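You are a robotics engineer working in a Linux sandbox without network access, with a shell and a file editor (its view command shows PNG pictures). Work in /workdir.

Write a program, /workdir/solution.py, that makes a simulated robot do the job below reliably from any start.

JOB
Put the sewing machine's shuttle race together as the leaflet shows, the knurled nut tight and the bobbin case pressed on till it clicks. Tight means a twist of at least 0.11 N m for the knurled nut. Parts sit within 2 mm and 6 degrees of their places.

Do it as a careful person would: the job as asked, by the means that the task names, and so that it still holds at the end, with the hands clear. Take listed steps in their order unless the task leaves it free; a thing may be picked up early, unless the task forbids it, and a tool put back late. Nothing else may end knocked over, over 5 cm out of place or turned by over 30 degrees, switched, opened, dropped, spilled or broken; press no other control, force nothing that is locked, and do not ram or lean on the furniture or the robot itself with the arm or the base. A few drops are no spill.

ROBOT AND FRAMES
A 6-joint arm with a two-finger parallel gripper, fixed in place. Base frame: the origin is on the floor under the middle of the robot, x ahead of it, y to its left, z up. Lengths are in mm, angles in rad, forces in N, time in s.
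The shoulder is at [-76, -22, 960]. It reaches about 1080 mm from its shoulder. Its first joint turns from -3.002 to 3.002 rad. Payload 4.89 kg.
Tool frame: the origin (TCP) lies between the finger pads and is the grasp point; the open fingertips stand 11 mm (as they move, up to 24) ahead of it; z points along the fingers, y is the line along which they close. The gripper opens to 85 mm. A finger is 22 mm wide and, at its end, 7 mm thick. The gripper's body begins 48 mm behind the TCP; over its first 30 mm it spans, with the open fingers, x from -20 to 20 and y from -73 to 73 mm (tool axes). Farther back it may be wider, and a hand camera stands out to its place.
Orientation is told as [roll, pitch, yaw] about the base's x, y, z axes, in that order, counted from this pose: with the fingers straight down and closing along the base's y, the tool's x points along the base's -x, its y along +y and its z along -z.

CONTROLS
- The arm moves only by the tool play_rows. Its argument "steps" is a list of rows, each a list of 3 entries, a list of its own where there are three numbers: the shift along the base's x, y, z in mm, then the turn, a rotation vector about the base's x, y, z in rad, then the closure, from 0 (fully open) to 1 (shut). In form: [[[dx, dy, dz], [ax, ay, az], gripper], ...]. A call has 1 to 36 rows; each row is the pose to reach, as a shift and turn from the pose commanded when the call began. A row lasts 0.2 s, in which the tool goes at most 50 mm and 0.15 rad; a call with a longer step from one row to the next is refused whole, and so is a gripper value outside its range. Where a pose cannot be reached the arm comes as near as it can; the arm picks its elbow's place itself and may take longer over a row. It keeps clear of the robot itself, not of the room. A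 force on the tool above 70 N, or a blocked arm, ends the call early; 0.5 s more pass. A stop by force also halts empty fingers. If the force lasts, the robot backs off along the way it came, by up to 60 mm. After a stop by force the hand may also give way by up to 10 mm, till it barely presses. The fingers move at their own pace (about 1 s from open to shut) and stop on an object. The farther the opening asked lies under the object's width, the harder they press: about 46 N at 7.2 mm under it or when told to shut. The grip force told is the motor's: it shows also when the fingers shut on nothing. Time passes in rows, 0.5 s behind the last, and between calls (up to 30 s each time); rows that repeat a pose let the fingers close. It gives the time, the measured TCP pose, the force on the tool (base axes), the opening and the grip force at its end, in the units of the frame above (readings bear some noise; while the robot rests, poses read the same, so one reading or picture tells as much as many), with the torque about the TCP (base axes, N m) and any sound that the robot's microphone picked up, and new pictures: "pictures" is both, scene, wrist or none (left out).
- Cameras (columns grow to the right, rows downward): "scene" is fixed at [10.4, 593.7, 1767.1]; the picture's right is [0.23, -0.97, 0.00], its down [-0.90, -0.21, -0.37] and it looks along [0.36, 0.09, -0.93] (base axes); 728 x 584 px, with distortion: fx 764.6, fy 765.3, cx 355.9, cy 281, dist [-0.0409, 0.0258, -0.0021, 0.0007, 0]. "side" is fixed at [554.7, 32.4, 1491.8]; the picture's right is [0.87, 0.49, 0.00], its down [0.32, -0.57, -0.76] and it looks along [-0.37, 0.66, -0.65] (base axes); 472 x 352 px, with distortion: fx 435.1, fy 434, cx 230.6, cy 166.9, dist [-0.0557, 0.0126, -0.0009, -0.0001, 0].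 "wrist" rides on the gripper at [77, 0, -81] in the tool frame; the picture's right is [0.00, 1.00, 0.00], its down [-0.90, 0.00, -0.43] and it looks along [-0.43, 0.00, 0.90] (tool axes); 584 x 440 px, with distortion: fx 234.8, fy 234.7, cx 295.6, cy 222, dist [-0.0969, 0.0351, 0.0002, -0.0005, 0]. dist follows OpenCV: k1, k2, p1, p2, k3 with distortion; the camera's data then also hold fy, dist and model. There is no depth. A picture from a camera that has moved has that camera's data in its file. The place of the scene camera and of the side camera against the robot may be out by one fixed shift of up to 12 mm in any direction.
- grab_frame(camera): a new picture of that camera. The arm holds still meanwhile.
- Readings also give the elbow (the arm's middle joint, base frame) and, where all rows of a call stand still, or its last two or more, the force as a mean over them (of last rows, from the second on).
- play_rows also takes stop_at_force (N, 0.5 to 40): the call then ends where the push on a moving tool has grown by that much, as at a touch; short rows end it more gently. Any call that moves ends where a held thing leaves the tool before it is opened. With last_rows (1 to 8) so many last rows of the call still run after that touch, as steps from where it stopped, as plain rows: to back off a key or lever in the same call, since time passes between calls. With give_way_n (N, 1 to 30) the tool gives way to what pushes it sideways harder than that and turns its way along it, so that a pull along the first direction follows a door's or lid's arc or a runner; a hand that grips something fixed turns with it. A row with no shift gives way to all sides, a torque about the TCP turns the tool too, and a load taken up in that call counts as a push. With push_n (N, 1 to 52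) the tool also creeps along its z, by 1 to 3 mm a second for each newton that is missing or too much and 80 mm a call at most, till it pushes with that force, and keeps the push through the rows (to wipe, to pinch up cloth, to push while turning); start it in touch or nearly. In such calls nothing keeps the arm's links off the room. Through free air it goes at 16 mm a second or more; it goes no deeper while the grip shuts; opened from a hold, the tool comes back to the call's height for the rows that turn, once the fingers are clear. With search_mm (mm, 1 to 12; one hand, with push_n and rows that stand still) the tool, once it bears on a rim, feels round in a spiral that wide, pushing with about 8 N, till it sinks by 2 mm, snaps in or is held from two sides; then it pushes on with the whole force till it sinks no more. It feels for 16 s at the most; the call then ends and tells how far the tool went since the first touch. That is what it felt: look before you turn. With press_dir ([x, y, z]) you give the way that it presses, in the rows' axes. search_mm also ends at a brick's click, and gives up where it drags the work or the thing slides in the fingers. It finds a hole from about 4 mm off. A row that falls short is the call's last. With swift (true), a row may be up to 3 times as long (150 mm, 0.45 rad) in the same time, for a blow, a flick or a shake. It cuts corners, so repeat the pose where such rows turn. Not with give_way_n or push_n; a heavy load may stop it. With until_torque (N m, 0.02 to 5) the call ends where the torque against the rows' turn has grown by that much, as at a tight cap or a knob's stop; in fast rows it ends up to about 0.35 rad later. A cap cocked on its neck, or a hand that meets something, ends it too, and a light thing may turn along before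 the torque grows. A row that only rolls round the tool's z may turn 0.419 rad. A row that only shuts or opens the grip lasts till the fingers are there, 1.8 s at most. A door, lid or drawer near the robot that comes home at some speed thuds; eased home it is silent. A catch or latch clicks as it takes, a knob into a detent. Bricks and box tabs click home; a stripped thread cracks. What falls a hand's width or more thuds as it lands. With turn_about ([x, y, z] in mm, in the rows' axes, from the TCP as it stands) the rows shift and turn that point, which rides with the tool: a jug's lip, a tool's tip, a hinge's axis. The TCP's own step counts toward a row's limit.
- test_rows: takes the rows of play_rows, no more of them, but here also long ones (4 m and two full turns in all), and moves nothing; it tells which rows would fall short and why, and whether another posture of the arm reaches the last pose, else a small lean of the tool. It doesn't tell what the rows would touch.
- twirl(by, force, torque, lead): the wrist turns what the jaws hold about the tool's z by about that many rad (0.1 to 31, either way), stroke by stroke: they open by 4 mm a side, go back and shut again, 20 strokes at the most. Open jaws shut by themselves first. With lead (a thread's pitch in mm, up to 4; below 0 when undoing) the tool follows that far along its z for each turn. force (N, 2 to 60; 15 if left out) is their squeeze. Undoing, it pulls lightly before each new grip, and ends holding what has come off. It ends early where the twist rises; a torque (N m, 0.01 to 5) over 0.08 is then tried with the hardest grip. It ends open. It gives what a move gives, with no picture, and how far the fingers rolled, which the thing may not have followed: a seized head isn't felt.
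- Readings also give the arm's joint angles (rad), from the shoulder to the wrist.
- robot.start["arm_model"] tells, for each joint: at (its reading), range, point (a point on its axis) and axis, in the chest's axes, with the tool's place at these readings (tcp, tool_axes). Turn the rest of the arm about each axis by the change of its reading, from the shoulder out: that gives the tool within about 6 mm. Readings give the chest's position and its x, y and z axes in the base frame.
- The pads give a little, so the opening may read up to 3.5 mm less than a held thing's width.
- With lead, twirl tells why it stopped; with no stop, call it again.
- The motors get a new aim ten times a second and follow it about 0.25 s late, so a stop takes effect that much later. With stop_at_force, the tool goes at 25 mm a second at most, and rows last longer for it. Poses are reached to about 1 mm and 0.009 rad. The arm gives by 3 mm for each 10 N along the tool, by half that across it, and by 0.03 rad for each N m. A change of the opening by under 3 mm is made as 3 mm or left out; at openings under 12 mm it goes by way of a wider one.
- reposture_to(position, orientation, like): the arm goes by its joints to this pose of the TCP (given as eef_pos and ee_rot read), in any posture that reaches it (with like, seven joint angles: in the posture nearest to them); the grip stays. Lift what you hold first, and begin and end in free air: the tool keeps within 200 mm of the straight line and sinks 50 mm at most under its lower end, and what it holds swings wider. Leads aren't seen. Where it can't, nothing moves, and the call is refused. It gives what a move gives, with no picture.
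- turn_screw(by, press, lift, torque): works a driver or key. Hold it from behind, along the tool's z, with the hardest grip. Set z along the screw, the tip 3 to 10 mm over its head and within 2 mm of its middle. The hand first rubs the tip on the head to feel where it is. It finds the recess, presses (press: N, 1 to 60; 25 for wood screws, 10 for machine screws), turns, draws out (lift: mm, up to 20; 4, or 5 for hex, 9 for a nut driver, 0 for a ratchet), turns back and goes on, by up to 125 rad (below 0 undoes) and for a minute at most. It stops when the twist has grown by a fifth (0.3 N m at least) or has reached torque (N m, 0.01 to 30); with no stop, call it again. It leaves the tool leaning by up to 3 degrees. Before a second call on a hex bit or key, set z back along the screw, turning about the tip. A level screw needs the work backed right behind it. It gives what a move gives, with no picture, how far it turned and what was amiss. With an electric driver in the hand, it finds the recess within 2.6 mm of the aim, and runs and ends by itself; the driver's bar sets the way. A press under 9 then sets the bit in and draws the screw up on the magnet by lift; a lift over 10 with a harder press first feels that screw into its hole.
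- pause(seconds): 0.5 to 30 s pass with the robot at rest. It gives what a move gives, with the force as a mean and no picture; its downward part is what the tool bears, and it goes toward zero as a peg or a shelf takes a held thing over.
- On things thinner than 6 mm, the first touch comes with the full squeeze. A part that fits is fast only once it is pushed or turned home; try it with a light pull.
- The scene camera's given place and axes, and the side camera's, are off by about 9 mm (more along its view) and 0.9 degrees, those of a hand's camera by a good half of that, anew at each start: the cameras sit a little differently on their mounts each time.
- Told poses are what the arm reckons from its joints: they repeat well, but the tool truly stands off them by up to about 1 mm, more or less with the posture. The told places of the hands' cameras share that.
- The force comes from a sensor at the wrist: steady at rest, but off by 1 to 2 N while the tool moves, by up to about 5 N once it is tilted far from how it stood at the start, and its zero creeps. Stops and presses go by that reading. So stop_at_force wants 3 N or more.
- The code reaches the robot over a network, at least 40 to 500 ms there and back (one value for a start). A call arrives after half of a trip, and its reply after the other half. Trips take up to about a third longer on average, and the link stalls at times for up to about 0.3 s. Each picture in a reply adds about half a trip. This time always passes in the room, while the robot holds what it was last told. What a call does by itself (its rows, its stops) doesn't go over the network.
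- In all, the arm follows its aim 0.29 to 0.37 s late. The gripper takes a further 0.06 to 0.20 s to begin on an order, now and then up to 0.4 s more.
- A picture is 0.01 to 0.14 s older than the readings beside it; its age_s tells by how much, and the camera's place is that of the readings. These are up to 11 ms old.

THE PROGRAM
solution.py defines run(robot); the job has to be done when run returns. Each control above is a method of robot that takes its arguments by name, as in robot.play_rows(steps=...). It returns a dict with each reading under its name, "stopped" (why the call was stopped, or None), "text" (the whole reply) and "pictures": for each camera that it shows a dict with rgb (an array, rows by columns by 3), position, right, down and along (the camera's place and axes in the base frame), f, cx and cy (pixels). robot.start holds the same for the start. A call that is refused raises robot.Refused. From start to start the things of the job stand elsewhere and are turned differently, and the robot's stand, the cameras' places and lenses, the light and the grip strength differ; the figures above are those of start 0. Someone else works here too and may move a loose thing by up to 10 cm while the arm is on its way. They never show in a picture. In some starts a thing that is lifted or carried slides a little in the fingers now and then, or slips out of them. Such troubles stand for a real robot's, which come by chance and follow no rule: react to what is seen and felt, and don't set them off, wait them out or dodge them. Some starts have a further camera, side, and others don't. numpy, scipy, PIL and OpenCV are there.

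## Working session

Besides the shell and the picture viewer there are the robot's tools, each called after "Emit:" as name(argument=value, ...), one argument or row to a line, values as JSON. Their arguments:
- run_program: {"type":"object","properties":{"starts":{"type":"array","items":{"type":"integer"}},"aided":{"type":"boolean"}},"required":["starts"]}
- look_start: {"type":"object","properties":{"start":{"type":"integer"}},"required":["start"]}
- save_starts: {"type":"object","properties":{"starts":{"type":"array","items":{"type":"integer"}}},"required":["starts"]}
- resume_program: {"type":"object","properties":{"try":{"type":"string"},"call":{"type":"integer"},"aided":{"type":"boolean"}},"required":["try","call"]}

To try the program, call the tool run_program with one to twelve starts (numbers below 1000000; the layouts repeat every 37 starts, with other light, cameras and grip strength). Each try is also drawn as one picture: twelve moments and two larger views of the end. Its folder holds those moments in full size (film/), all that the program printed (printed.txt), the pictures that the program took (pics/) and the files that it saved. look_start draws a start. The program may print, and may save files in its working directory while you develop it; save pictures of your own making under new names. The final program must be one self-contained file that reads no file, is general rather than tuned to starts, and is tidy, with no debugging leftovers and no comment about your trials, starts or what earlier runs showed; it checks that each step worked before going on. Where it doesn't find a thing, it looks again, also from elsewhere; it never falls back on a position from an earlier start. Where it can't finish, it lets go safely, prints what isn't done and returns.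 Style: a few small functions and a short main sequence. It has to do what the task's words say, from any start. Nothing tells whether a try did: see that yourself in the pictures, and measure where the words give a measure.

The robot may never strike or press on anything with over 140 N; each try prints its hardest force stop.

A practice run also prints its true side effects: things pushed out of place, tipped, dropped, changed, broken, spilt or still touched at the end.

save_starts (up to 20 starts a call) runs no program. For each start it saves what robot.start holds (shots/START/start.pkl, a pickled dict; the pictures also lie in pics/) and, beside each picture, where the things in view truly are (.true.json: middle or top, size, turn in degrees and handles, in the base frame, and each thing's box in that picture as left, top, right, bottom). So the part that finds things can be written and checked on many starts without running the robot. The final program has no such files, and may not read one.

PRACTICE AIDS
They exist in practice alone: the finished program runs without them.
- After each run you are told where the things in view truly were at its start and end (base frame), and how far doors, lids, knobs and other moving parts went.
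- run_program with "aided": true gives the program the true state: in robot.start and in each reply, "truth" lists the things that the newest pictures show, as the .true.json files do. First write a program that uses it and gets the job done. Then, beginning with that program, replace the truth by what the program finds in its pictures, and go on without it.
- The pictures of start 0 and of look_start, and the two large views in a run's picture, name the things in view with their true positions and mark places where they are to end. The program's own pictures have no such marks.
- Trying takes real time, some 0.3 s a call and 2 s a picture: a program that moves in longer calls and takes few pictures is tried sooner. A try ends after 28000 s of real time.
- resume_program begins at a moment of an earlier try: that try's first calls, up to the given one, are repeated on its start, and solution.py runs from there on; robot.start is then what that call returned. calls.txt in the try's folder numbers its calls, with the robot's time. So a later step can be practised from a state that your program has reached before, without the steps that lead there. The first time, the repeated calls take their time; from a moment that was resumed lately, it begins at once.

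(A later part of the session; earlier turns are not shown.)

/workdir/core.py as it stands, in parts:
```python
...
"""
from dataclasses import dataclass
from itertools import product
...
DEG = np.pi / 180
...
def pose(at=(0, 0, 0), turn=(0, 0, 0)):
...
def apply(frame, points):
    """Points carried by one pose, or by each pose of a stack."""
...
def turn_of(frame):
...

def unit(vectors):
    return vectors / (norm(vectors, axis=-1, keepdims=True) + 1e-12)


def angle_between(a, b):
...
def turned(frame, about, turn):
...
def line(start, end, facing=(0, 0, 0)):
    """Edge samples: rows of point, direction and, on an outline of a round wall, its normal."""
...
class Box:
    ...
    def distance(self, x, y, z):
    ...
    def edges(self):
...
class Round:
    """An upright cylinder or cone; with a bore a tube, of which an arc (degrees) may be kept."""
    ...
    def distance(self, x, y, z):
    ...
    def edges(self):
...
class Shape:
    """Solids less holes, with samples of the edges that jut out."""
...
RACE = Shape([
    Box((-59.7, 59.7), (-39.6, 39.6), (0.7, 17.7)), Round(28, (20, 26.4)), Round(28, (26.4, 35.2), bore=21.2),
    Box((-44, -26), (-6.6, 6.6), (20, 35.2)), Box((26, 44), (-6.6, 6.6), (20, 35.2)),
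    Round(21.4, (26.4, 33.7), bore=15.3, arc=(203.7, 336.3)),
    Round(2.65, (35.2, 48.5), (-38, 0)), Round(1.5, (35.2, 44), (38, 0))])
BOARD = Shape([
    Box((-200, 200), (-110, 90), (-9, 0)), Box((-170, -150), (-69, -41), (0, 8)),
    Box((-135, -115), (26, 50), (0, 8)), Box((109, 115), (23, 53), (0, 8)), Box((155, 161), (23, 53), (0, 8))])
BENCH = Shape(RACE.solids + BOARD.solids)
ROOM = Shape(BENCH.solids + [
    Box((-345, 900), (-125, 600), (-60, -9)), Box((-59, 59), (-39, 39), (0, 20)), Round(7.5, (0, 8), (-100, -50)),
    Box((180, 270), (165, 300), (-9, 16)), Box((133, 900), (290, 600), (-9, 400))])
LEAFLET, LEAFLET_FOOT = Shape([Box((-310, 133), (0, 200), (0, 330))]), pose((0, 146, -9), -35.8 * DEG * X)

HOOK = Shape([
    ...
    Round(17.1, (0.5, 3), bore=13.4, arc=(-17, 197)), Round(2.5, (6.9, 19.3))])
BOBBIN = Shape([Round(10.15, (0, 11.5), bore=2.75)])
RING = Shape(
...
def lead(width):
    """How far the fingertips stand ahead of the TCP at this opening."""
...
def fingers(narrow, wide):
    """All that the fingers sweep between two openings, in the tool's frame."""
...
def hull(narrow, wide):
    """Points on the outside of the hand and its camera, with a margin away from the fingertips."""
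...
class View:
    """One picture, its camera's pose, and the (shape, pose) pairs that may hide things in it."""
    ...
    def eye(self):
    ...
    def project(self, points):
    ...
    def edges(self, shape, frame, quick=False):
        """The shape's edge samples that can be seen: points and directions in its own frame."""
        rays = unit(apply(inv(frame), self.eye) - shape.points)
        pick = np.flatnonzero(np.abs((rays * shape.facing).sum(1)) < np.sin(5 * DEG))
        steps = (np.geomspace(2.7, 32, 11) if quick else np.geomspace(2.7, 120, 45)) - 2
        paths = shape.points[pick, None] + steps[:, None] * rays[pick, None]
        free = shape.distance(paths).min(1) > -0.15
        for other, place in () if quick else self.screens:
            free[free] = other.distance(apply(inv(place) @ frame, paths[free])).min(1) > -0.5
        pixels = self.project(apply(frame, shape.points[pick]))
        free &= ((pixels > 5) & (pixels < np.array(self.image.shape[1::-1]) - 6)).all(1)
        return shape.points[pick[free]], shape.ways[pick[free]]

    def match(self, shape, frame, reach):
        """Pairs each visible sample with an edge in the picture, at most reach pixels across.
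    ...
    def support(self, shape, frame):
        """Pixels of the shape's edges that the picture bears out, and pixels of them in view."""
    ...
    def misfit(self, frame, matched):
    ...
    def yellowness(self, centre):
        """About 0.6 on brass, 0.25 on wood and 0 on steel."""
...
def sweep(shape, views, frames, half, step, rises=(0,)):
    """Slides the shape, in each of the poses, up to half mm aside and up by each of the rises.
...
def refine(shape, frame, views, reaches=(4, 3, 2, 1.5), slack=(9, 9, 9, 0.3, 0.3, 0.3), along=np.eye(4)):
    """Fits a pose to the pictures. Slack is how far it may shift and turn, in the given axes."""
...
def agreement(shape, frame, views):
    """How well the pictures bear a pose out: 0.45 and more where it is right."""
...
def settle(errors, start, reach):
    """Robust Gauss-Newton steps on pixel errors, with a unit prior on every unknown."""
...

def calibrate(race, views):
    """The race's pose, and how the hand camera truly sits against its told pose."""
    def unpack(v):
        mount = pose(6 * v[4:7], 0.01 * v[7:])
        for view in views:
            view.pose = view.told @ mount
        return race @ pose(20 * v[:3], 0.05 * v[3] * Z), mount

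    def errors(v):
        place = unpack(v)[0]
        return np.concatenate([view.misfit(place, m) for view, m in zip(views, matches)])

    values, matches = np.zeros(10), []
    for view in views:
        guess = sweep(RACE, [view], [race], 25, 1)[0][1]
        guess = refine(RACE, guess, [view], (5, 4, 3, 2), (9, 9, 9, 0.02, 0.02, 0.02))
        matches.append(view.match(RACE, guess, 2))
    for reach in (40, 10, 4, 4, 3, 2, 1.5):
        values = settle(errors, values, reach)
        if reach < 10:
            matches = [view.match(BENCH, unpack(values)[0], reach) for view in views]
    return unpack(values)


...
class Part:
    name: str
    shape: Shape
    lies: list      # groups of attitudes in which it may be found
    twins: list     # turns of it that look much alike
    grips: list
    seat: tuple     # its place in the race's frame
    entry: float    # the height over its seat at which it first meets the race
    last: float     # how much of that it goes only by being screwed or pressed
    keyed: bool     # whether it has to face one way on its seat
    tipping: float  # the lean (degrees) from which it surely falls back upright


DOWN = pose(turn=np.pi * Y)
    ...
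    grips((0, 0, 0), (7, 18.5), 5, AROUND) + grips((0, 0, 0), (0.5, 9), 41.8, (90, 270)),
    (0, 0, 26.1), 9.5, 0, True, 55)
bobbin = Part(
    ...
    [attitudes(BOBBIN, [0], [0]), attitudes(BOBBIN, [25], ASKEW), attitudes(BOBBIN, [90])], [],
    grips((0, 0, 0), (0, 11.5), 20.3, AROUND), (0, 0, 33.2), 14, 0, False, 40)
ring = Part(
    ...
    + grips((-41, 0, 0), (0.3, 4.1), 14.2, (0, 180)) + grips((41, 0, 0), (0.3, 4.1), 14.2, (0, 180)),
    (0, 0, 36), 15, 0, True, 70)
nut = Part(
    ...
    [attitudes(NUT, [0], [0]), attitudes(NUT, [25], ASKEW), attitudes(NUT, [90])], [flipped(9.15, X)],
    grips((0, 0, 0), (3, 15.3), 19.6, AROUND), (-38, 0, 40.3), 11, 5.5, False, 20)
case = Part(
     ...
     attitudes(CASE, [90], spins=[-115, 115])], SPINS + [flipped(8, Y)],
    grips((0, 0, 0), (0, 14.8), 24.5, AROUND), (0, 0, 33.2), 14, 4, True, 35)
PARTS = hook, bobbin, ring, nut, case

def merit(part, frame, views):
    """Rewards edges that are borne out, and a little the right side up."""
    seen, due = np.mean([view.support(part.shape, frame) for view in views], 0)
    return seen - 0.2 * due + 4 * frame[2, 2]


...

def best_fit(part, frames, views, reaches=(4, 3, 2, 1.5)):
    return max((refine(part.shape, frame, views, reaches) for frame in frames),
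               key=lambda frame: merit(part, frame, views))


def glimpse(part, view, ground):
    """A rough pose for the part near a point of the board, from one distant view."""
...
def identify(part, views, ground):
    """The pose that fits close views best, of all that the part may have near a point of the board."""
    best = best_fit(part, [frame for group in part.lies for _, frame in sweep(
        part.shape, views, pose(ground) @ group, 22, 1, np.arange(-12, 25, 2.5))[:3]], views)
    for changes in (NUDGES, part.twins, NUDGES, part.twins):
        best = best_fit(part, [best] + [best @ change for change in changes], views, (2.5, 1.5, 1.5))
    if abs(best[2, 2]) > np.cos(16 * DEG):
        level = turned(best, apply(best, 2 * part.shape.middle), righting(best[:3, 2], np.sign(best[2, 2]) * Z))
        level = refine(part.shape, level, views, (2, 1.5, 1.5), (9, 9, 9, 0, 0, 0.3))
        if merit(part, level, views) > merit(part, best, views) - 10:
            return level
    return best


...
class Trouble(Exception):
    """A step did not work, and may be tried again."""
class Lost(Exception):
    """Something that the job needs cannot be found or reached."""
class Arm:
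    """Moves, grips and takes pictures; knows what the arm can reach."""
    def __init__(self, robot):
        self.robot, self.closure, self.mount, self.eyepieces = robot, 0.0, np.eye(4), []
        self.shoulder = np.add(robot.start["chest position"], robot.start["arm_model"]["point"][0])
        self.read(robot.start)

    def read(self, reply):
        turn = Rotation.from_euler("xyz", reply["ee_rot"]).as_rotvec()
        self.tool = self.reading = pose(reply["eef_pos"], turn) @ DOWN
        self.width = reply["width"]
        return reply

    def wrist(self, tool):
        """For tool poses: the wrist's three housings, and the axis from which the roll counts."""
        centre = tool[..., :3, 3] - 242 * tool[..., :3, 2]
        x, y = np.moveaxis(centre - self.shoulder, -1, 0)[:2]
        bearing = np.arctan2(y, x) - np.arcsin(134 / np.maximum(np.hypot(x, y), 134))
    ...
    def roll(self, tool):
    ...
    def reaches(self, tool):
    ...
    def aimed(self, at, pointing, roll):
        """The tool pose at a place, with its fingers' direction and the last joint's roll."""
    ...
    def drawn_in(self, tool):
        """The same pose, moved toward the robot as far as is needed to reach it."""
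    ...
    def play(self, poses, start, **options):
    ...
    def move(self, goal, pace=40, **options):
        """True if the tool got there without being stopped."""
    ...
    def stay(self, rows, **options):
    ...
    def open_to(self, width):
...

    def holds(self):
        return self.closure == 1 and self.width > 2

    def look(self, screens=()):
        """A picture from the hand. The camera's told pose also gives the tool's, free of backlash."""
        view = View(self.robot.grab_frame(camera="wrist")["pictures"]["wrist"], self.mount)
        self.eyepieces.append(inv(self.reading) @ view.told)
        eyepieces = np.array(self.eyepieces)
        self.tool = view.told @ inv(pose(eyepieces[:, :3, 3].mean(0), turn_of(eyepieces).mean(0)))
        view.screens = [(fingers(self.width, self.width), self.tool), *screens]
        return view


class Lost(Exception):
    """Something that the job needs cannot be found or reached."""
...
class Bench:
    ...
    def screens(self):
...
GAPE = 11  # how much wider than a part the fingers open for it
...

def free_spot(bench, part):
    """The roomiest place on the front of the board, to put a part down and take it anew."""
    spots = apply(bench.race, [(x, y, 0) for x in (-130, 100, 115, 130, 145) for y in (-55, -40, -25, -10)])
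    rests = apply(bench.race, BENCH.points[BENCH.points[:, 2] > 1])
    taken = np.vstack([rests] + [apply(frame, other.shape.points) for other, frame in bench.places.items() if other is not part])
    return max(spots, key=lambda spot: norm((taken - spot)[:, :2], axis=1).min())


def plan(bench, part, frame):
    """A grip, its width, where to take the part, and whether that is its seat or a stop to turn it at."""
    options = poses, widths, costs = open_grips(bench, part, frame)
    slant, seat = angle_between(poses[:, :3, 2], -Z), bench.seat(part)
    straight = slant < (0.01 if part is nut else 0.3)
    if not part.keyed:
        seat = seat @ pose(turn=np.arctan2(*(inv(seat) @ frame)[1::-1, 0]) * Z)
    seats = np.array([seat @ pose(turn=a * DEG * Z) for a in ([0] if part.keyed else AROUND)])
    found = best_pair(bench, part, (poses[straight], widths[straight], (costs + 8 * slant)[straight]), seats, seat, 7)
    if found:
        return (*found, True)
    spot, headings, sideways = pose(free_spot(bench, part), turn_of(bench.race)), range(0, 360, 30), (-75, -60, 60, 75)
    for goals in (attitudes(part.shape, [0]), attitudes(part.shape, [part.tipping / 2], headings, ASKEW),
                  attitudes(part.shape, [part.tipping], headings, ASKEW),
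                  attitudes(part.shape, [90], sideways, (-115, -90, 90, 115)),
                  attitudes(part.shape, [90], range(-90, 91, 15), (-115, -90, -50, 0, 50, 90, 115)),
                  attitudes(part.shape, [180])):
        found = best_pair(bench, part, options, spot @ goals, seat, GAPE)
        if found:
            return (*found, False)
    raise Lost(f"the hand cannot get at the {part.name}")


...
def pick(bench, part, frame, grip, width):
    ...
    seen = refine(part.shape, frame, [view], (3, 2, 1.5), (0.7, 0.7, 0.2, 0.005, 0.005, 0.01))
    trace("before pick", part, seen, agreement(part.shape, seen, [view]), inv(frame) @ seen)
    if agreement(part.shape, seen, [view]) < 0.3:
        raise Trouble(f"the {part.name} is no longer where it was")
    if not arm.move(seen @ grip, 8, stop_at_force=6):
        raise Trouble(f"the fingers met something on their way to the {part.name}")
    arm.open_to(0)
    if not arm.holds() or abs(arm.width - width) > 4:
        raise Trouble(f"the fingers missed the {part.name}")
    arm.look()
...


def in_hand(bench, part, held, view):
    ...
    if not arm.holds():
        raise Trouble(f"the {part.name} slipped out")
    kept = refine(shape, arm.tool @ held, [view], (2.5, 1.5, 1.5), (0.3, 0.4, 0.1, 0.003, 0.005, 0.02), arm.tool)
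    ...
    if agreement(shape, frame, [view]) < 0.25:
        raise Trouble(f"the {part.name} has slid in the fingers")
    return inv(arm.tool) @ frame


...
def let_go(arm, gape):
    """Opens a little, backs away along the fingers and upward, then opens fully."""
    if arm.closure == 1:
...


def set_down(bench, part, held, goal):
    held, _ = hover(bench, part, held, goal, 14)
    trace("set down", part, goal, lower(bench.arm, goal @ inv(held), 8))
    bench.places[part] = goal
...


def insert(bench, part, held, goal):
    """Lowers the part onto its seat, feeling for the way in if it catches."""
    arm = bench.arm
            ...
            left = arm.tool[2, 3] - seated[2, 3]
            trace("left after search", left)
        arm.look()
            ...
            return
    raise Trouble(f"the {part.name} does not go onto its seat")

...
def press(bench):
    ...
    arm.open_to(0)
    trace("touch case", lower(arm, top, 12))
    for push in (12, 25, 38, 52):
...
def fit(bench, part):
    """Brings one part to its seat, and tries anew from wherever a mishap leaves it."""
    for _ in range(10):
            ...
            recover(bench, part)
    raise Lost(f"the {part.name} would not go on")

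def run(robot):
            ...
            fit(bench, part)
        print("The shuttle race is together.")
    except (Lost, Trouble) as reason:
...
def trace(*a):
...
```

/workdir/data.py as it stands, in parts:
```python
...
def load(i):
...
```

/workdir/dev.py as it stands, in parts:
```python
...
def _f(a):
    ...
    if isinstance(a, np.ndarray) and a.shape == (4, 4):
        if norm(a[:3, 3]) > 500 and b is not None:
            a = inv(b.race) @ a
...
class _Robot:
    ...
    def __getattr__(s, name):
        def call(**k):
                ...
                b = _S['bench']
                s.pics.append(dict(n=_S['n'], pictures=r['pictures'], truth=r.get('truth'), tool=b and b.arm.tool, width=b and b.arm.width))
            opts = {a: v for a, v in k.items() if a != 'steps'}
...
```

View /workdir/v/a.png

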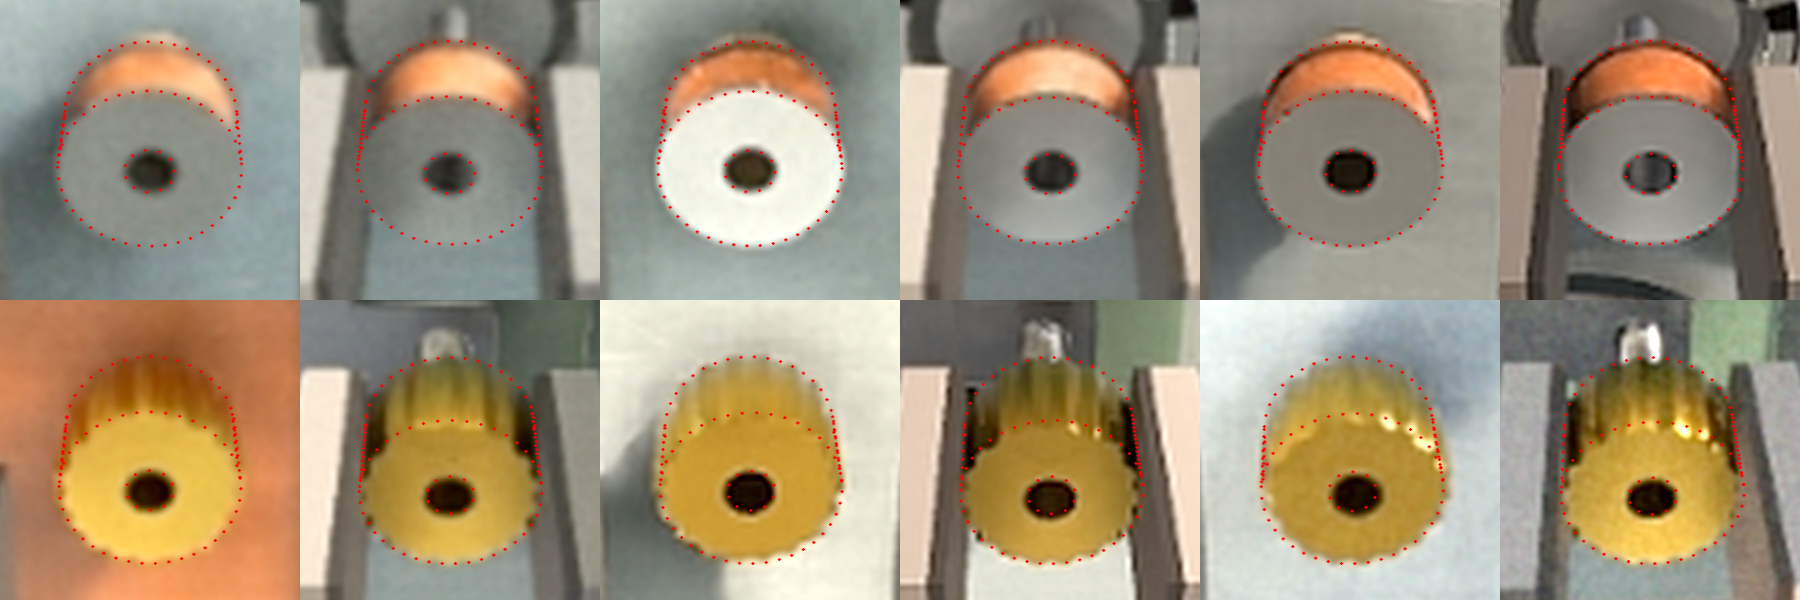

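```bash
cd /workdir && python3 - <<'EOF'
def sub(f,*pairs):
    s=open(f).read()
    for a,b in zip(pairs[::2],pairs[1::2]):
        if isinstance(a,tuple): a=s[s.index(a[0]):(s.index(a[1]) if a[1] else None)]
        assert a in s,(f,a); s=s.replace(a,b)
    open(f,'w').write(s)
sub('src/b_models.py',
 ('BENCH = Shape','LEAFLET, LEAF'),'''BENCH = Shape(RACE.solids + BOARD.solids)
BLOCK = Shape(RACE.solids + [Box((-59, 59), (-39, 39), (0, 20))])
ROOM = Shape(BOARD.solids + [
    Box((-345, 900), (-125, 600), (-60, -9)), Round(7.5, (0, 8), (-100, -50)),
    Box((180, 270), (165, 300), (-9, 16)), Box((133, 900), (290, 600), (-9, 400))])
''',
 'BOBBIN = Shape([Round(10.15, (0, 11.5), bore=2.75)])','''BOBBIN = Shape([Round(10.15, (0, 1), bore=2.75), Round(9.8, (1, 10.5), bore=2.75), Round(10.15, (10.5, 11.5), bore=2.75)])''')
sub('src/c_vision.py',
 '''        for other, place in () if quick else self.screens:
            free[free] = other.distance(apply(inv(place) @ frame, paths[free])).min(1) > -0.5
''','''        for other, place in () if quick else self.screens:
            if other is not shape:
                free[free] = other.distance(apply(inv(place) @ frame, paths[free])).min(1) > -0.5
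''',
 ('def calibrate(',None),'''def calibrate(race, board, views):
    """The poses of the race and the board, and how the hand camera truly sits against its told pose."""
    def unpack(v):
        mount = pose(6 * v[7:10], 0.01 * v[10:])
        for view in views:
            view.pose = view.told @ mount
        moved = race @ pose(20 * v[:3], 0.05 * v[3] * Z)
        return moved, moved @ inv(race) @ board @ pose((*2 * v[4:6], 0), 0.01 * v[6] * Z), mount

    def errors(v):
        places = unpack(v)
        return np.concatenate([view.misfit(places[which], matched) for view, which, matched in matches])

    values, matches = np.zeros(13), []
    for view in views:
        guess = sweep(RACE, [view], [race], 25, 1)[0][1]
        guess = refine(RACE, guess, [view], (5, 4, 3, 2), (9, 9, 9, 0.02, 0.02, 0.02))
        matches.append((view, 0, view.match(RACE, guess, 2)))
    for reach in (40, 10, 4, 4, 3, 2, 1.5):
        values = settle(errors, values, reach)
        if reach < 10:
            matches = [(view, which, view.match(shape, unpack(values)[which], reach))
                       for view in views for which, shape in enumerate((RACE, BOARD))]
    return unpack(values)
''')
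sub('src/c_wparts.py',
 '''    keyed: bool  ''','''    keyed: bool  ''',
 '''    tipping: float  # the lean (degrees) from which it surely falls back upright
''','''    tipping: float  # the lean (degrees) from which it surely falls back upright
    proof: float    # the agreement with the pictures from which it counts as found
''',
 "(0, 0, 26.1), 9.5, 0, True, 55","(0, 0, 26.5), 10, 0, True, 55, 0.42",
 "(0, 0, 33.2), 14, 0, False, 40","(0, 0, 33.8), 14, 0, False, 40, 0.38",
 "(0, 0, 36), 15, 0, True, 70","(0, 0, 36.6), 15, 0, True, 70, 0.36",
 "(-38, 0, 40.3), 11, 5.5, False, 20","(-38, 0, 41.3), 10.5, 4.7, False, 20, 0.3",
 "(0, 0, 33.2), 14, 4, True, 35","(0, 0, 33.2), 14, 1.7, True, 35, 0.35",
 ('def merit(','def best_fit'),'''def sunk(part, frame, view):
    """How deep a pose would bury the part in the known things, beyond the error of a fit."""
    points = apply(frame, part.shape.points[::3])
    return max([0] + [-1.5 - shape.distance(apply(inv(place), points)).min() for shape, place in view.screens])


def merit(part, frame, views):
    """Rewards edges that are borne out, and a little the right side up."""
    seen, due = np.mean([view.support(part.shape, frame) for view in views], 0)
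    return seen - 0.2 * due + 4 * frame[2, 2] - 30 * sunk(part, frame, views[0])


def likeness(part, frame, views):
    """The agreement of the edges, but none where the colour is wrong or the pose cannot be."""
    brass = np.mean([view.yellowness(apply(frame, part.shape.middle)) for view in views]) > 0.36
    possible = (part not in (bobbin, nut) or brass == (part is nut)) and sunk(part, frame, views[0]) < 0.5
    return agreement(part.shape, frame, views) * possible


''',
 "pose(ground) @ group, 22, 1,","pose(ground) @ group, 28, 1,")
sub('src/d_arm.py',
 "self.robot, self.closure, self.mount, self.eyepieces = robot, 0.0, np.eye(4), []","self.robot, self.closure, self.mount, self.eyepieces, self.heard = robot, 0.0, np.eye(4), [], \"\"",
 '''        self.width = reply["width"]
        return reply
''','''        self.width = reply["width"]
        return self.listen(reply)

    def listen(self, reply):
        self.heard += " ".join(line for line in reply["text"].splitlines() if line.startswith("heard"))
        return reply
''',
 '''    def holds(self):
        return self.closure == 1 and self.width > 2
''','''    def holds(self):
        return self.closure == 1 and self.width > 2

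    def twirl(self, **options):
        reply = self.read(self.robot.twirl(**options))
        self.closure = 1.0 if reply["grip_force"] > 2 else 1 - self.width / 85.3
        return reply
''',
 'View(self.robot.grab_frame(camera="wrist")["pictures"]["wrist"], self.mount)','View(self.listen(self.robot.grab_frame(camera="wrist"))["pictures"]["wrist"], self.mount)')
sub('src/f_plan.py',
 ('def free_spot(','def plan('),'''def free_spot(bench, part, near):
    """A roomy place on the front of the board, to put a part down and take it anew."""
    spots = apply(bench.board, [(x, y, 0) for x in (-130, -115, 100, 115, 130, 145) for y in (-55, -40, -25, -10)])
    points = np.vstack([apply(frame, shape.points) for shape, frame in bench.things(part)])
    taken = points[np.abs(points[:, 2] - bench.board[2, 3] - 10) < 9]
    return max(spots, key=lambda spot: min(norm((taken - spot)[:, :2], axis=1).min(), part.shape.radius + 22)
               - 0.02 * norm(spot - near))


''',
 "pose(free_spot(bench, part), turn_of(bench.race))","pose(free_spot(bench, part, frame[:3, 3]), turn_of(bench.board))")
EOF
cat > src/e_bench.py <<'EOF'


# ---------------------------------------------------------------- the bench

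class Bench:
    """Knows where the board, the race and the parts are, and takes the hand about clear of them."""

    def __init__(self, arm):
        self.arm, self.board, self.race, self.surveyed = arm, None, None, False
        self.places, self.leads = {}, {}  # for loose parts: where each was last seen, and where else it may be
        self.fitted = {}                  # for fitted parts: the pose in the race's frame
        self.held = None                  # the pose, in the tool's frame, of the part that is carried

    def seat(self, part):
        """Where the part belongs. The bobbin and the case go by the part under them."""
        under = self.fitted.get({bobbin: hook, case: bobbin}.get(part), pose(part.seat))
        return self.race @ pose((*under[:2, 3], part.seat[2]))

    def assembly(self):
        return [(RACE, self.race)] + [(part.shape, self.race @ frame) for part, frame in self.fitted.items()]

    def things(self, but=None):
        return [(ROOM, self.board), (LEAFLET, self.board @ LEAFLET_FOOT), (BLOCK, self.race), *self.assembly()[1:],
                *[(part.shape, frame) for part, frame in self.places.items() if part is not but]]

    def clearance(self, tools, points, but=None):
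        """For a stack of tool poses: the least room around points of the hand and around the wrist."""
        spots = np.concatenate([apply(tools, points), self.arm.wrist(tools)[0]], 1)
        gaps = np.min([shape.distance(apply(inv(frame), spots)) for shape, frame in self.things(but)], 0)
        return np.minimum(gaps[:, :-3].min(1), gaps[:, -3:].min(1) - 70)

    def travel(self, goal, part=None):
        """Goes up, across and down to a pose. A part is carried low for as long as the way allows."""
        arm, points = self.arm, hull(self.arm.width, self.arm.width)
        if part:
            points = np.vstack([points, apply(self.held, part.shape.points[::6])])

        def raised(tool, level):
            return arm.drawn_in(pose(max(level + self.board[2, 3] - apply(tool, points)[:, 2].min(), 0) * Z) @ tool)

        start, stops = arm.tool, []
        for level in range(20 if norm(goal[:2, 3] - start[:2, 3]) < 60 else 33, 150, 6):
            path = arm.path(raised(start, level), raised(goal, level), 10)
            blocked = self.clearance(np.array(path), points, part) < 6
            if not blocked.any():
                break
            last = path[max(blocked.argmax() - 2, 0)]
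            if part and norm(last[:2, 3] - start[:2, 3]) > 60:
                start, stops = last, stops + [path[0], last]
        for via in stops + [path[0], path[-1], goal]:
            if norm(via - arm.tool) > 2 or via is goal and norm(via - path[-1]) > 0.01:
                if not arm.move(via):
                    raise Trouble("a move was stopped")

    def view(self, target, yaw, ahead, height, pitch=0):
        """Takes a picture from over a point, with the camera turned by yaw from the robot's side."""
        sideways = np.cross(unit((target - self.arm.shoulder) * (1, 1, 0)), Z)
        tools = np.array([
            pose(target, lean * sideways) @ pose(turn=(turn_of(self.board)[2] + np.pi / 2 + yaw) * Z)
            @ pose((ahead, 0, height + higher), -pitch * Y) @ DOWN
            for higher in range(0, 80, 12) for lean in (0, 0.1, 0.2, 0.3, 0.45)])
        free = self.arm.reaches(tools) & (self.clearance(tools, hull(20, 85)) > 4)
        self.travel(tools[free.argmax()] if free.any() else self.arm.drawn_in(tools[-1]))
        return self.arm.look()

    def spot_board(self):
        """A rough pose of the board from the scene camera."""
        view, hits = View(self.arm.robot.grab_frame(camera="scene")["pictures"]["scene"]), []
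        for level in range(680, 861, 30):
            centre = view.eye + view.pose[:3, 2] * (level - view.eye[2]) / view.pose[2, 2]
            facing = np.arctan2(centre[1], centre[0]) - np.pi / 2
            hits += sweep(BENCH, [view], [pose(centre, (facing + a * DEG) * Z) for a in range(-75, 76, 3)], 300, 3.5)[:1]
        return refine(BENCH, max(hits, key=lambda hit: hit[0])[1], [view], (8, 6, 4, 3, 2), (20, 20, 20, 0, 0, 0.1))

    def survey(self):
        """Measures the board, the race and the hand camera's mount from close by."""
        for yaw in (0, 0.6, -0.6, 0):
            if not self.fitted and not self.places:
                self.board = self.race = self.spot_board()
            views = [self.view(self.board[:3, 3], yaw, 10, 200)]
            guesses = [self.board @ pose(rise * Z, a * DEG * Z) for rise in range(-48, 49, 6) for a in (-2, 0, 2)]
            board = sweep(BENCH, views, guesses, 70, 2)[0][1]
            board = refine(BENCH, board, views, (8, 6, 4, 3, 2), (20, 20, 20, 0.01, 0.01, 0.05))
            race = sweep(RACE, views, [board @ pose(turn=a * DEG * Z) for a in range(-180, 180, 5)], 130, 1.5)
            race = max((refine(RACE, guess, views, (4, 3, 2), (9, 9, 0, 0, 0, 0.1), board)
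                        for guess in (board, race[0][1], race[0][1] @ pose(turn=np.pi * Z))),
                       key=lambda frame: agreement(RACE, frame, views) + 0.05 * (frame[:3, 0] @ board[:3, 0]))
            trace("rough", agreement(BOARD, board, views), agreement(RACE, race, views), inv(board) @ race)
            if agreement(BOARD, board, views) > 0.25:
                self.board, self.race = [pose((*f[:2, 3], board[2, 3]), heading(f) * Z) for f in (board, race)]
                views += [self.view(self.race[:3, 3], *viewpoint)
                          for viewpoint in ((-1.4, 20, 80), (0, -20, 90, 0.5), (0, 45, 80), (1.4, 20, 80))]
                race, board, mount = calibrate(self.race, self.board, views)
                if min(agreement(RACE, race, [view]) for view in views[1:]) > 0.27:
                    self.race, self.board, self.arm.mount, self.surveyed = race, board, mount, True
                    trace("survey", [round(float(agreement(RACE, race, [view])), 2) for view in views], self, inv(board) @ race)
                    return
        raise Lost("the race is nowhere to be seen")

    def track(self, views):
        """Follows the race, which stands loose on the board."""
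        guesses = [self.race @ pose(turn=a * DEG * Z) for a in range(-6, 7, 2)]
        race = max((refine(RACE, guess, views, (3, 2, 1.5), (2, 2, 0, 0, 0, 0.02))
                    for guess in (self.race, sweep(RACE, views, guesses, 12, 1)[0][1])),
                   key=lambda frame: agreement(RACE, frame, views))
        trace("race", inv(self.race) @ race, agreement(RACE, race, views))
        self.surveyed = agreement(RACE, race, views) > 0.27
        if not self.surveyed:
            raise Trouble("the race has moved")
        self.race = race

    def scan(self, yaw):
        """Looks over the table, and notes for each loose part the places where it may be, likeliest first."""
        loose, sightings = [part for part in PARTS if part not in self.fitted], []
        stations = [(220, -50), (220, 90), (0, 90), (0, -50), (-220, -50), (-220, 90)]
        for x, y in [(220, 200), (390, 110), (390, -40)] * bool(yaw) + stations:
            view = self.view(apply(self.board, (x, y, 0)), yaw, 35, 135)
            for spot in view.spots([(BOARD, self.board), *self.assembly()], self.board[2, 3]):
                u, v, _ = apply(inv(self.board), spot)
                if abs(u - x) < 118 and abs(v - y) < 78:
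                    frames = [glimpse(part, view, spot - 3 * Z) for part in loose]
                    sightings += [(likeness(part, frame, [view]) * min(1, part.shape.radius / 20) ** 0.25, part, frame)
                                  for part, frame in zip(loose, frames)]
        self.places, self.leads, spare = {}, {part: [] for part in loose}, []
        for _, part, frame in sorted(sightings, key=lambda sighting: -sighting[0]):
            if any(norm(frame[:2, 3] - place[:2, 3]) < other.shape.radius + 5 for other, place in self.places.items()):
                spare.append((part, frame))
            else:
                self.places.setdefault(part, frame)
                self.leads[part].append(frame)
        for part, frame in spare:
            self.leads[part].append(frame)

    def inspect(self, part, guess):
        """Looks at a place from three sides; the part's pose if it is there."""
        middle = apply(guess, part.shape.middle)
        on_race = (np.abs(apply(inv(self.race), middle)[:2]) < (55, 35)).all()
        ground = np.append(middle[:2], self.board[2, 3] + 28 * on_race)
        yaws = (-1.4, 0, 1.4) if self.arm.roll(self.arm.tool) > 0 else (1.4, 0, -1.4)
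        views = [self.view(ground, yaw, 22, 54) for yaw in yaws]
        if on_race:
            for view in views:
                view.screens += self.assembly()
            self.track(views)
        for view in views:
            view.screens[1:] = self.assembly() + [(BOARD, self.board)]
        frame = identify(part, views, ground)
        trace("inspect", part, frame, likeness(part, frame, views))
        return frame if likeness(part, frame, views) > part.proof else None

    def find(self, part):
        """Looks where the part was last seen, then all over the table and the race, also from other sides."""
        if not self.surveyed:
            self.survey()
        for yaw in (None, 0, 0.8, -0.8):
            if yaw is None:
                guesses = [self.places[part]] if part in self.places else []
            else:
                self.scan(yaw)
                guesses = self.leads[part][:4 if yaw else 2] + [self.race @ pose(x * X) for x in (0, -40, 40)]
            self.places.pop(part, None)
            for i, guess in enumerate(guesses):
                if all(norm(guess[:2, 3] - other[:2, 3]) > 15 for other in guesses[:i]):
                    frame = self.inspect(part, guess)
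                    if frame is not None:
                        self.places[part] = frame
                        return frame
        raise Lost(f"the {part.name} is nowhere to be seen")
EOF
cat > src/g_steps.py <<'EOF'


# ---------------------------------------------------------------- handling a part

def grasp(bench, part, frame, grip, width):
    """Shuts the fingers on the part, after a last look that it still lies there."""
    arm = bench.arm
    arm.open_to(width + GAPE)
    bench.travel(frame @ grip @ pose(-18 * Z))
    view = arm.look(bench.assembly())
    seen = refine(part.shape, frame, [view], (3, 2, 1.5), (0.5, 0.5, 0.2, 0.005, 0.005, 0.01))
    trace("before pick", part, seen, agreement(part.shape, seen, [view]), inv(frame) @ seen)
    if agreement(part.shape, seen, [view]) < 0.8 * part.proof:
        raise Trouble(f"the {part.name} is no longer where it was")
    if not arm.move(seen @ grip, 6, stop_at_force=6):
        raise Trouble(f"the fingers met something on their way to the {part.name}")
    arm.open_to(0)
    if not arm.holds() or abs(arm.width - width) > 2.5:
        raise Trouble(f"the fingers missed the {part.name}")
    arm.look()
    off = inv(arm.tool) @ seen @ grip
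    trace("gripped", part, off, arm.width)
    return pose(off[:3, 3] * (1, 0, 1), turn_of(off) * Y) @ inv(grip)


def in_hand(bench, part, view):
    """Updates the part's pose in the fingers. It counts as slid only where the picture clearly says so."""
    tool, shape = bench.arm.tool, part.shape
    if not bench.arm.holds():
        raise Trouble(f"the {part.name} slipped out")

    def best(starts, reaches, slack):
        return max((refine(shape, start, [view], reaches, slack, tool) for start in starts),
                   key=lambda frame: merit(part, frame, [view]))

    spins = (0, -0.1, 0.1, -0.2, 0.2) if part.keyed else (0,)
    kept = best([tool @ bench.held @ pose(turn=spin * Z) for spin in spins],
                (2.5, 1.5, 1.5), (0.25, 0.4, 0.1, 0.003, 0.005, 0.05))
    pivot = apply(tool, (lead(bench.arm.width) - 5) * Z)
    slid = best([turned(tool @ pose((x, 0, z)) @ inv(tool) @ kept, pivot, pitch * tool[:3, 1]) for x, z, pitch in
                 ((0, 0, 0), (2.5, 0, 0), (-2.5, 0, 0), (0, 3, 0), (0, 6, 0), (0, 0, 0.2), (0, 0, -0.2))],
                (4, 3, 2, 1.5), (1.5, 0.4, 1.5, 0.003, 0.03, 0.05))
    points = view.edges(shape, kept)[0]
    shift = norm(view.project(apply(slid, points)) - view.project(apply(kept, points)), axis=1).mean()
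    trace("in hand", part, kept, agreement(shape, kept, [view]), merit(part, kept, [view]), inv(tool) @ kept @ inv(bench.held),
          "slid", slid, agreement(shape, slid, [view]), merit(part, slid, [view]), shift)
    frame = slid if shift > 1.1 and merit(part, slid, [view]) > 1.25 * merit(part, kept, [view]) else kept
    if agreement(shape, frame, [view]) < 0.7 * part.proof:
        raise Trouble(f"the {part.name} has slid in the fingers")
    bench.held = inv(tool) @ frame


def hover(bench, part, goal, height):
    """Carries the part to over a goal, and looks at how it sits in the fingers."""
    bench.travel(pose(height * Z) @ goal @ inv(bench.held), part)
    view = bench.arm.look(bench.assembly())
    in_hand(bench, part, view)
    view.screens.append((part.shape, bench.arm.tool @ bench.held))
    return view


def lower(arm, goal, start):
    """Lowers the tool slowly from an offset till it bears; gives how far over the goal that is."""
    shares = np.arange(start[2] - 0.8, -4, -1.2) / start[2]
    arm.play([pose(share * start) @ goal for share in shares], arm.tool, stop_at_force=4)
    return arm.tool[2, 3] - goal[2, 3]


def let_go(bench, gape=GAPE):
    """Opens a little, backs away along the fingers and upward, then opens fully."""
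    arm, bench.held = bench.arm, None
    if arm.holds():
        arm.open_to(arm.width + gape)
    arm.move(arm.drawn_in(pose(8 * Z) @ arm.tool @ pose(-25 * Z)), 12)
    arm.open_to(85.3)


def set_down(bench, part, goal):
    hover(bench, part, goal, 14)
    trace("set down", part, goal, lower(bench.arm, goal @ inv(bench.held), 13 * Z))
    bench.places[part] = goal
    let_go(bench)


def insert(bench, part, turn):
    """Lowers the part onto its seat, feeling for the way in if it catches."""
    arm = bench.arm
    for _ in range(3):
        bench.track([hover(bench, part, bench.seat(part) @ turn, part.entry + 7)])
        seated = bench.seat(part) @ turn @ inv(bench.held)
        aside = -0.7 * (part is hook) * bench.race[:3, 1]  # the hook has play toward the driver only
        for height in (4.5, 2):
            arm.move(pose(aside + (part.entry + height) * Z) @ seated, 8)
            arm.look()
            trace("aim", inv(seated) @ pose(-aside) @ arm.tool)
        left = lower(arm, seated, aside + (part.entry + 2) * Z)
        arm.look()
        trace("left", left, inv(seated) @ arm.tool)
        if left > part.last + 1.5 and arm.holds():
            arm.stay(5, push_n=9, search_mm=2.5)
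            left = arm.tool[2, 3] - seated[2, 3]
            arm.look()
            trace("left after search", left, inv(seated) @ arm.tool)
        trace("down", part, arm.tool @ bench.held)
        if left < part.last + 3 and arm.holds():
            bench.places[part] = bench.seat(part)
            return
    raise Trouble(f"the {part.name} does not go onto its seat")


def tighten(bench):
    """Runs the gripped nut down its thread; True if the twist rose to well over what is asked."""
    bench.held = None
    return any(bench.arm.twirl(by=31, torque=0.16, lead=0.8)["stopped"] for _ in range(4))


def retighten(bench, frame, askew):
    """Takes hold of the nut on its stud and tightens it, or takes it off again if it went on askew."""
    held = grasp(bench, nut, frame, *plan(bench, nut, frame)[:2])
    if not askew:
        return tighten(bench)
    for _ in range(4):
        bench.arm.twirl(by=-31, torque=0.4, lead=-0.8)
        if bench.arm.holds():
            bench.held = held
            break
    return False


def clicked(arm):
    return "snap" in arm.heard or "click" in arm.heard


def press(bench, frame):
    """Presses the case on with the shut fingertips, ever harder; True if it clicked."""
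    arm = bench.arm
    top = arm.aimed(apply(frame, 17 * Z) + lead(0) * Z, -Z, 0)
    arm.open_to(0)
    bench.travel(pose(8 * Z) @ top)
    trace("touch case", lower(arm, top, 8 * Z))
    for push in (14, 24, 34, 44, 52):
        if not clicked(arm):
            arm.stay(5, push_n=push)
    arm.move(pose(20 * Z) @ arm.tool, 8)
    return clicked(arm)


def bring(bench, part, frame):
    """Takes the part to its seat, or to the board for a better grip; True if it came fast on its seat."""
    arm = bench.arm
    grip, width, goal, home = plan(bench, part, frame)
    trace("plan", part, "tool", frame @ grip, "width", width, "goal", goal, home)
    held = grasp(bench, part, frame, grip, width)
    if not arm.move(pose(12 * Z) @ arm.tool, 6, stop_at_force=7):
        raise Trouble(f"the {part.name} does not come up")
    bench.held, arm.heard = held, ""
    if not home:
        set_down(bench, part, goal)
        return False
    insert(bench, part, inv(bench.seat(part)) @ goal)
    fast = tighten(bench) if part is nut else clicked(arm)
    let_go(bench, 7)
    return fast


def clear_hand(bench, part):
    """Puts down what is still carried after a mishap, notes where it should lie, and opens the hand."""
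    arm = bench.arm
    if bench.held is not None:
        if arm.holds():
            arm.move(arm.drawn_in(pose(20 * Z) @ arm.tool), 8, stop_at_force=7)
            middle = apply(arm.tool @ bench.held, part.shape.middle)
            bench.travel(pose(free_spot(bench, part, middle) + 40 * Z - middle) @ arm.tool, part)
            arm.move(pose(-45 * Z) @ arm.tool, 5, stop_at_force=4)
        bench.places[part] = arm.tool @ bench.held
    if arm.closure:
        let_go(bench)


def height_on_seat(bench, part, frame):
    """How far the part stands over its seat; endless if it is not in line with it."""
    off = inv(bench.race @ pose(part.seat)) @ frame
    aside, twist = (1.3, 3.2) if part is hook else (1.8, 5) if not part.last else (2.5, 8)
    in_line = norm(off[:2, 3]) < aside and max(angle_between(off[:3, 2], Z), part.keyed * abs(heading(off))) < twist * DEG
    return abs(off[2, 3]) if in_line else np.inf


def fit(bench, part):
    """Brings one part to its seat, and tries anew from wherever a mishap leaves it."""
    fast = pressed = False
    for _ in range(16):
        try:
            clear_hand(bench, part)
            frame = bench.find(part)
            height = height_on_seat(bench, part, frame)
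            if height < 1.5 and (fast or not part.last):
                trace("SEATED", part, frame, inv(bench.race) @ frame)
                bench.fitted[part] = inv(bench.race) @ bench.places.pop(part)
                return
            if part is nut and height < 7:
                fast = retighten(bench, frame, fast)
            elif part is case and height < 3.3 and not pressed:
                fast, pressed = press(bench, frame), True
            else:
                fast, pressed = bring(bench, part, frame), False
        except Trouble as trouble:
            trace("TROUBLE", trouble)
            print(f"Trying again: {trouble}.")
    raise Lost(f"the {part.name} would not go on")


def run(robot):
    bench = Bench(Arm(robot))
    for part in PARTS:
        try:
            fit(bench, part)
        except (Lost, robot.Refused) as reason:
            print(f"Stopped: {reason}. Not done:", ", ".join(p.name for p in PARTS if p not in bench.fitted))
            with suppress(Trouble, robot.Refused):
                clear_hand(bench, part)
            break
    else:
        print("The shuttle race is together.")
    bench.arm.move(bench.arm.drawn_in(pose(80 * Z) @ bench.arm.tool))
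EOF
python3 - <<'EOF'
s=open('/workdir/src/a_shapes.py').read()
s=s.replace("from dataclasses","from contextlib import suppress\nfrom dataclasses").replace('''def unit(vectors)''','''def heading(frame):
    return np.arctan2(frame[1, 0], frame[0, 0])


def unit(vectors)''')
open('/workdir/src/a_shapes.py','w').write(s)
s=open('/workdir/src/f_plan.py').read()
s=s.replace("np.arctan2(*(inv(seat) @ frame)[1::-1, 0])","heading(inv(seat) @ frame)")
open('/workdir/src/f_plan.py','w').write(s)
s=open('/workdir/dev.py').read()
s=s.replace("if norm(a[:3, 3]) > 500 and b is not None:","if norm(a[:3, 3]) > 500 and b is not None and b.race is not None:").replace("width=b and b.arm.width)","width=b and b.arm.width, race=b and b.race, held=b and b.held)")
open('/workdir/dev.py','w').write(s)
EOF
python3 build.py dev.py; python3 -m pyflakes core.py 2>/dev/null
cat > t19.py <<'EOF'
from data import *
import time,sys
# replay of the survey on recorded pictures
class A: pass
for d in sorted(glob.glob('runs/009_*'))[int(sys.argv[1])::2]:
    race,mount,pics=pickle.load(open(d+'/pics.pkl','rb')); it=iter(pics[1:6]); t0=time.time()
    a=A(); b=Bench(a); b.spot_board=lambda: race@pose((8,-9,15)); b.view=lambda *k: View(next(it)['pictures']['wrist'])
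    import core; core.trace=lambda *x: print(*[np.round(v[:3,3],1) if isinstance(v,np.ndarray) and v.ndim==2 else np.round(v,2) if isinstance(v,float) else v for v in x if v is not b],end=' ')
    b.survey(); print('|',(inv(race)@b.race)[:3,3].round(2),(inv(mount)@a.mount)[:3,3].round(2),round(time.time()-t0))
EOF
sed -i 's/\[(fingers(85,85),p\[.tool.\]),(RACE,race)\]/[(fingers(85,85),p["tool"]),(RACE,race),(BOARD,race)]/' t17.py
(export OMP_NUM_THREADS=1; (python3 t19.py 0; python3 t17.py 0) > o0.txt 2>&1 & (python3 t19.py 1; python3 t17.py 1) > o1.txt 2>&1; wait); cat o0.txt o1.txt
```

```text
rough 0.57 0.42 [-0.1  0.1  0. ] survey [0.42, 0.5, 0.56, 0.44, 0.43] [-0.   0.1  0. ] | [ 0.04  0.   -0.12] [0.07 0.04 0.08] 2
rough 0.69 0.69 [0.  0.1 0. ] survey [0.69, 0.58, 0.64, 0.67, 0.56] [ 0.  -0.2  0. ] | [ 0.01 -0.02  0.01] [ 0.01 -0.05  0.07] 2
rough 0.7 0.5 [0.  0.1 0. ] survey [0.5, 0.58, 0.6, 0.6, 0.53] [ 0.1 -0.2  0. ] | [ 0.04 -0.02 -0.04] [-0.02 -0.03  0.08] 2
rough 0.7 0.59 [-0.  0.  0.] survey [0.59, 0.56, 0.66, 0.6, 0.55] [-0.2 -0.2  0. ] | [-0.01 -0.06 -0.04] [ 0.04 -0.03  0.04] 2
start0 | hook 0.32 [-1 -1 29] t12 | bbin 0.00 [21 18 29] t96 | ring 0.00 [ 0  0 36] t180 |  nut 0.00 [-2  4 33] t18 | case 0.00 [ 0  1 45] t171
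start15 | hook 0.34 [ 0  0 27] t4 | bbin 0.00 [ 0 17 29] t81 | ring 0.00 [ 0  0 35] t180 |  nut 0.00 [-20 -21  33] t82 | case 0.27 [ 1 -1 29] t0
start2 | hook 0.30 [ 0 -1 29] t9 | bbin 0.00 [23 15 26] t86 | ring 0.27 [ 0  0 35] t9 |  nut 0.00 [ 0  0 49] t180 | case 0.00 [ 2 -1 44] t170
start30 | hook 0.34 [ 0  0 26] t0 | bbin 0.00 [ 9 27 27] t93 | ring 0.30 [ 0  0 37] t9 |  nut 0.00 [ 0  0 49] t180 | case 0.00 [ 2 -1 45] t178
rough 0.67 0.5 [-0.  0.  0.] survey [0.49, 0.47, 0.54, 0.56, 0.56] [-0.2 -0.4  0. ] | [-0.03 -0.02 -0.01] [ 0.01 -0.16  0.06] 2
rough 0.69 0.47 [-0.  0.  0.] survey [0.47, 0.45, 0.48, 0.47, 0.4] [-0.2 -0.4  0. ] | [-0.04 -0.04 -0.02] [ 0.04 -0.12 -0.03] 2
rough 0.66 0.56 [-0.   0.1  0. ] survey [0.55, 0.59, 0.61, 0.55, 0.56] [ 0.4 -0.1  0. ] | [ 0.11 -0.    0.05] [-0.11 -0.04  0.13] 2
rough 0.65 0.46 [0. 0. 0.] survey [0.46, 0.55, 0.58, 0.51, 0.47] [-0.  -0.5  0. ] | [-0.   -0.03 -0.04] [-0.01 -0.13  0.11] 2
start10 | hook 0.30 [-1 -1 30] t11 | bbin 0.25 [ 1 -6 25] t1 | ring 0.00 [ 0 -1 42] t171 |  nut 0.00 [ 0  0 49] t180 | case 0.00 [ 2 -1 42] t180
start17 | hook 0.27 [ 0 -1 29] t9 | bbin 0.00 [-1 15 20] t45 | ring 0.28 [ 0  0 36] t0 |  nut 0.00 [ 0  1 50] t180 | case 0.00 [ 2 -1 44] t180
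start3 | hook 0.32 [ 0 -1 29] t6 | bbin 0.00 [15 22 28] t90 | ring 0.00 [ 0  0 36] t180 |  nut 0.00 [ 0 -2 50] t175 | case 0.28 [ 1 -2 28] t0
start5 | hook 0.30 [ 0 -1 29] t7 | bbin 0.00 [11  9 28] t90
```

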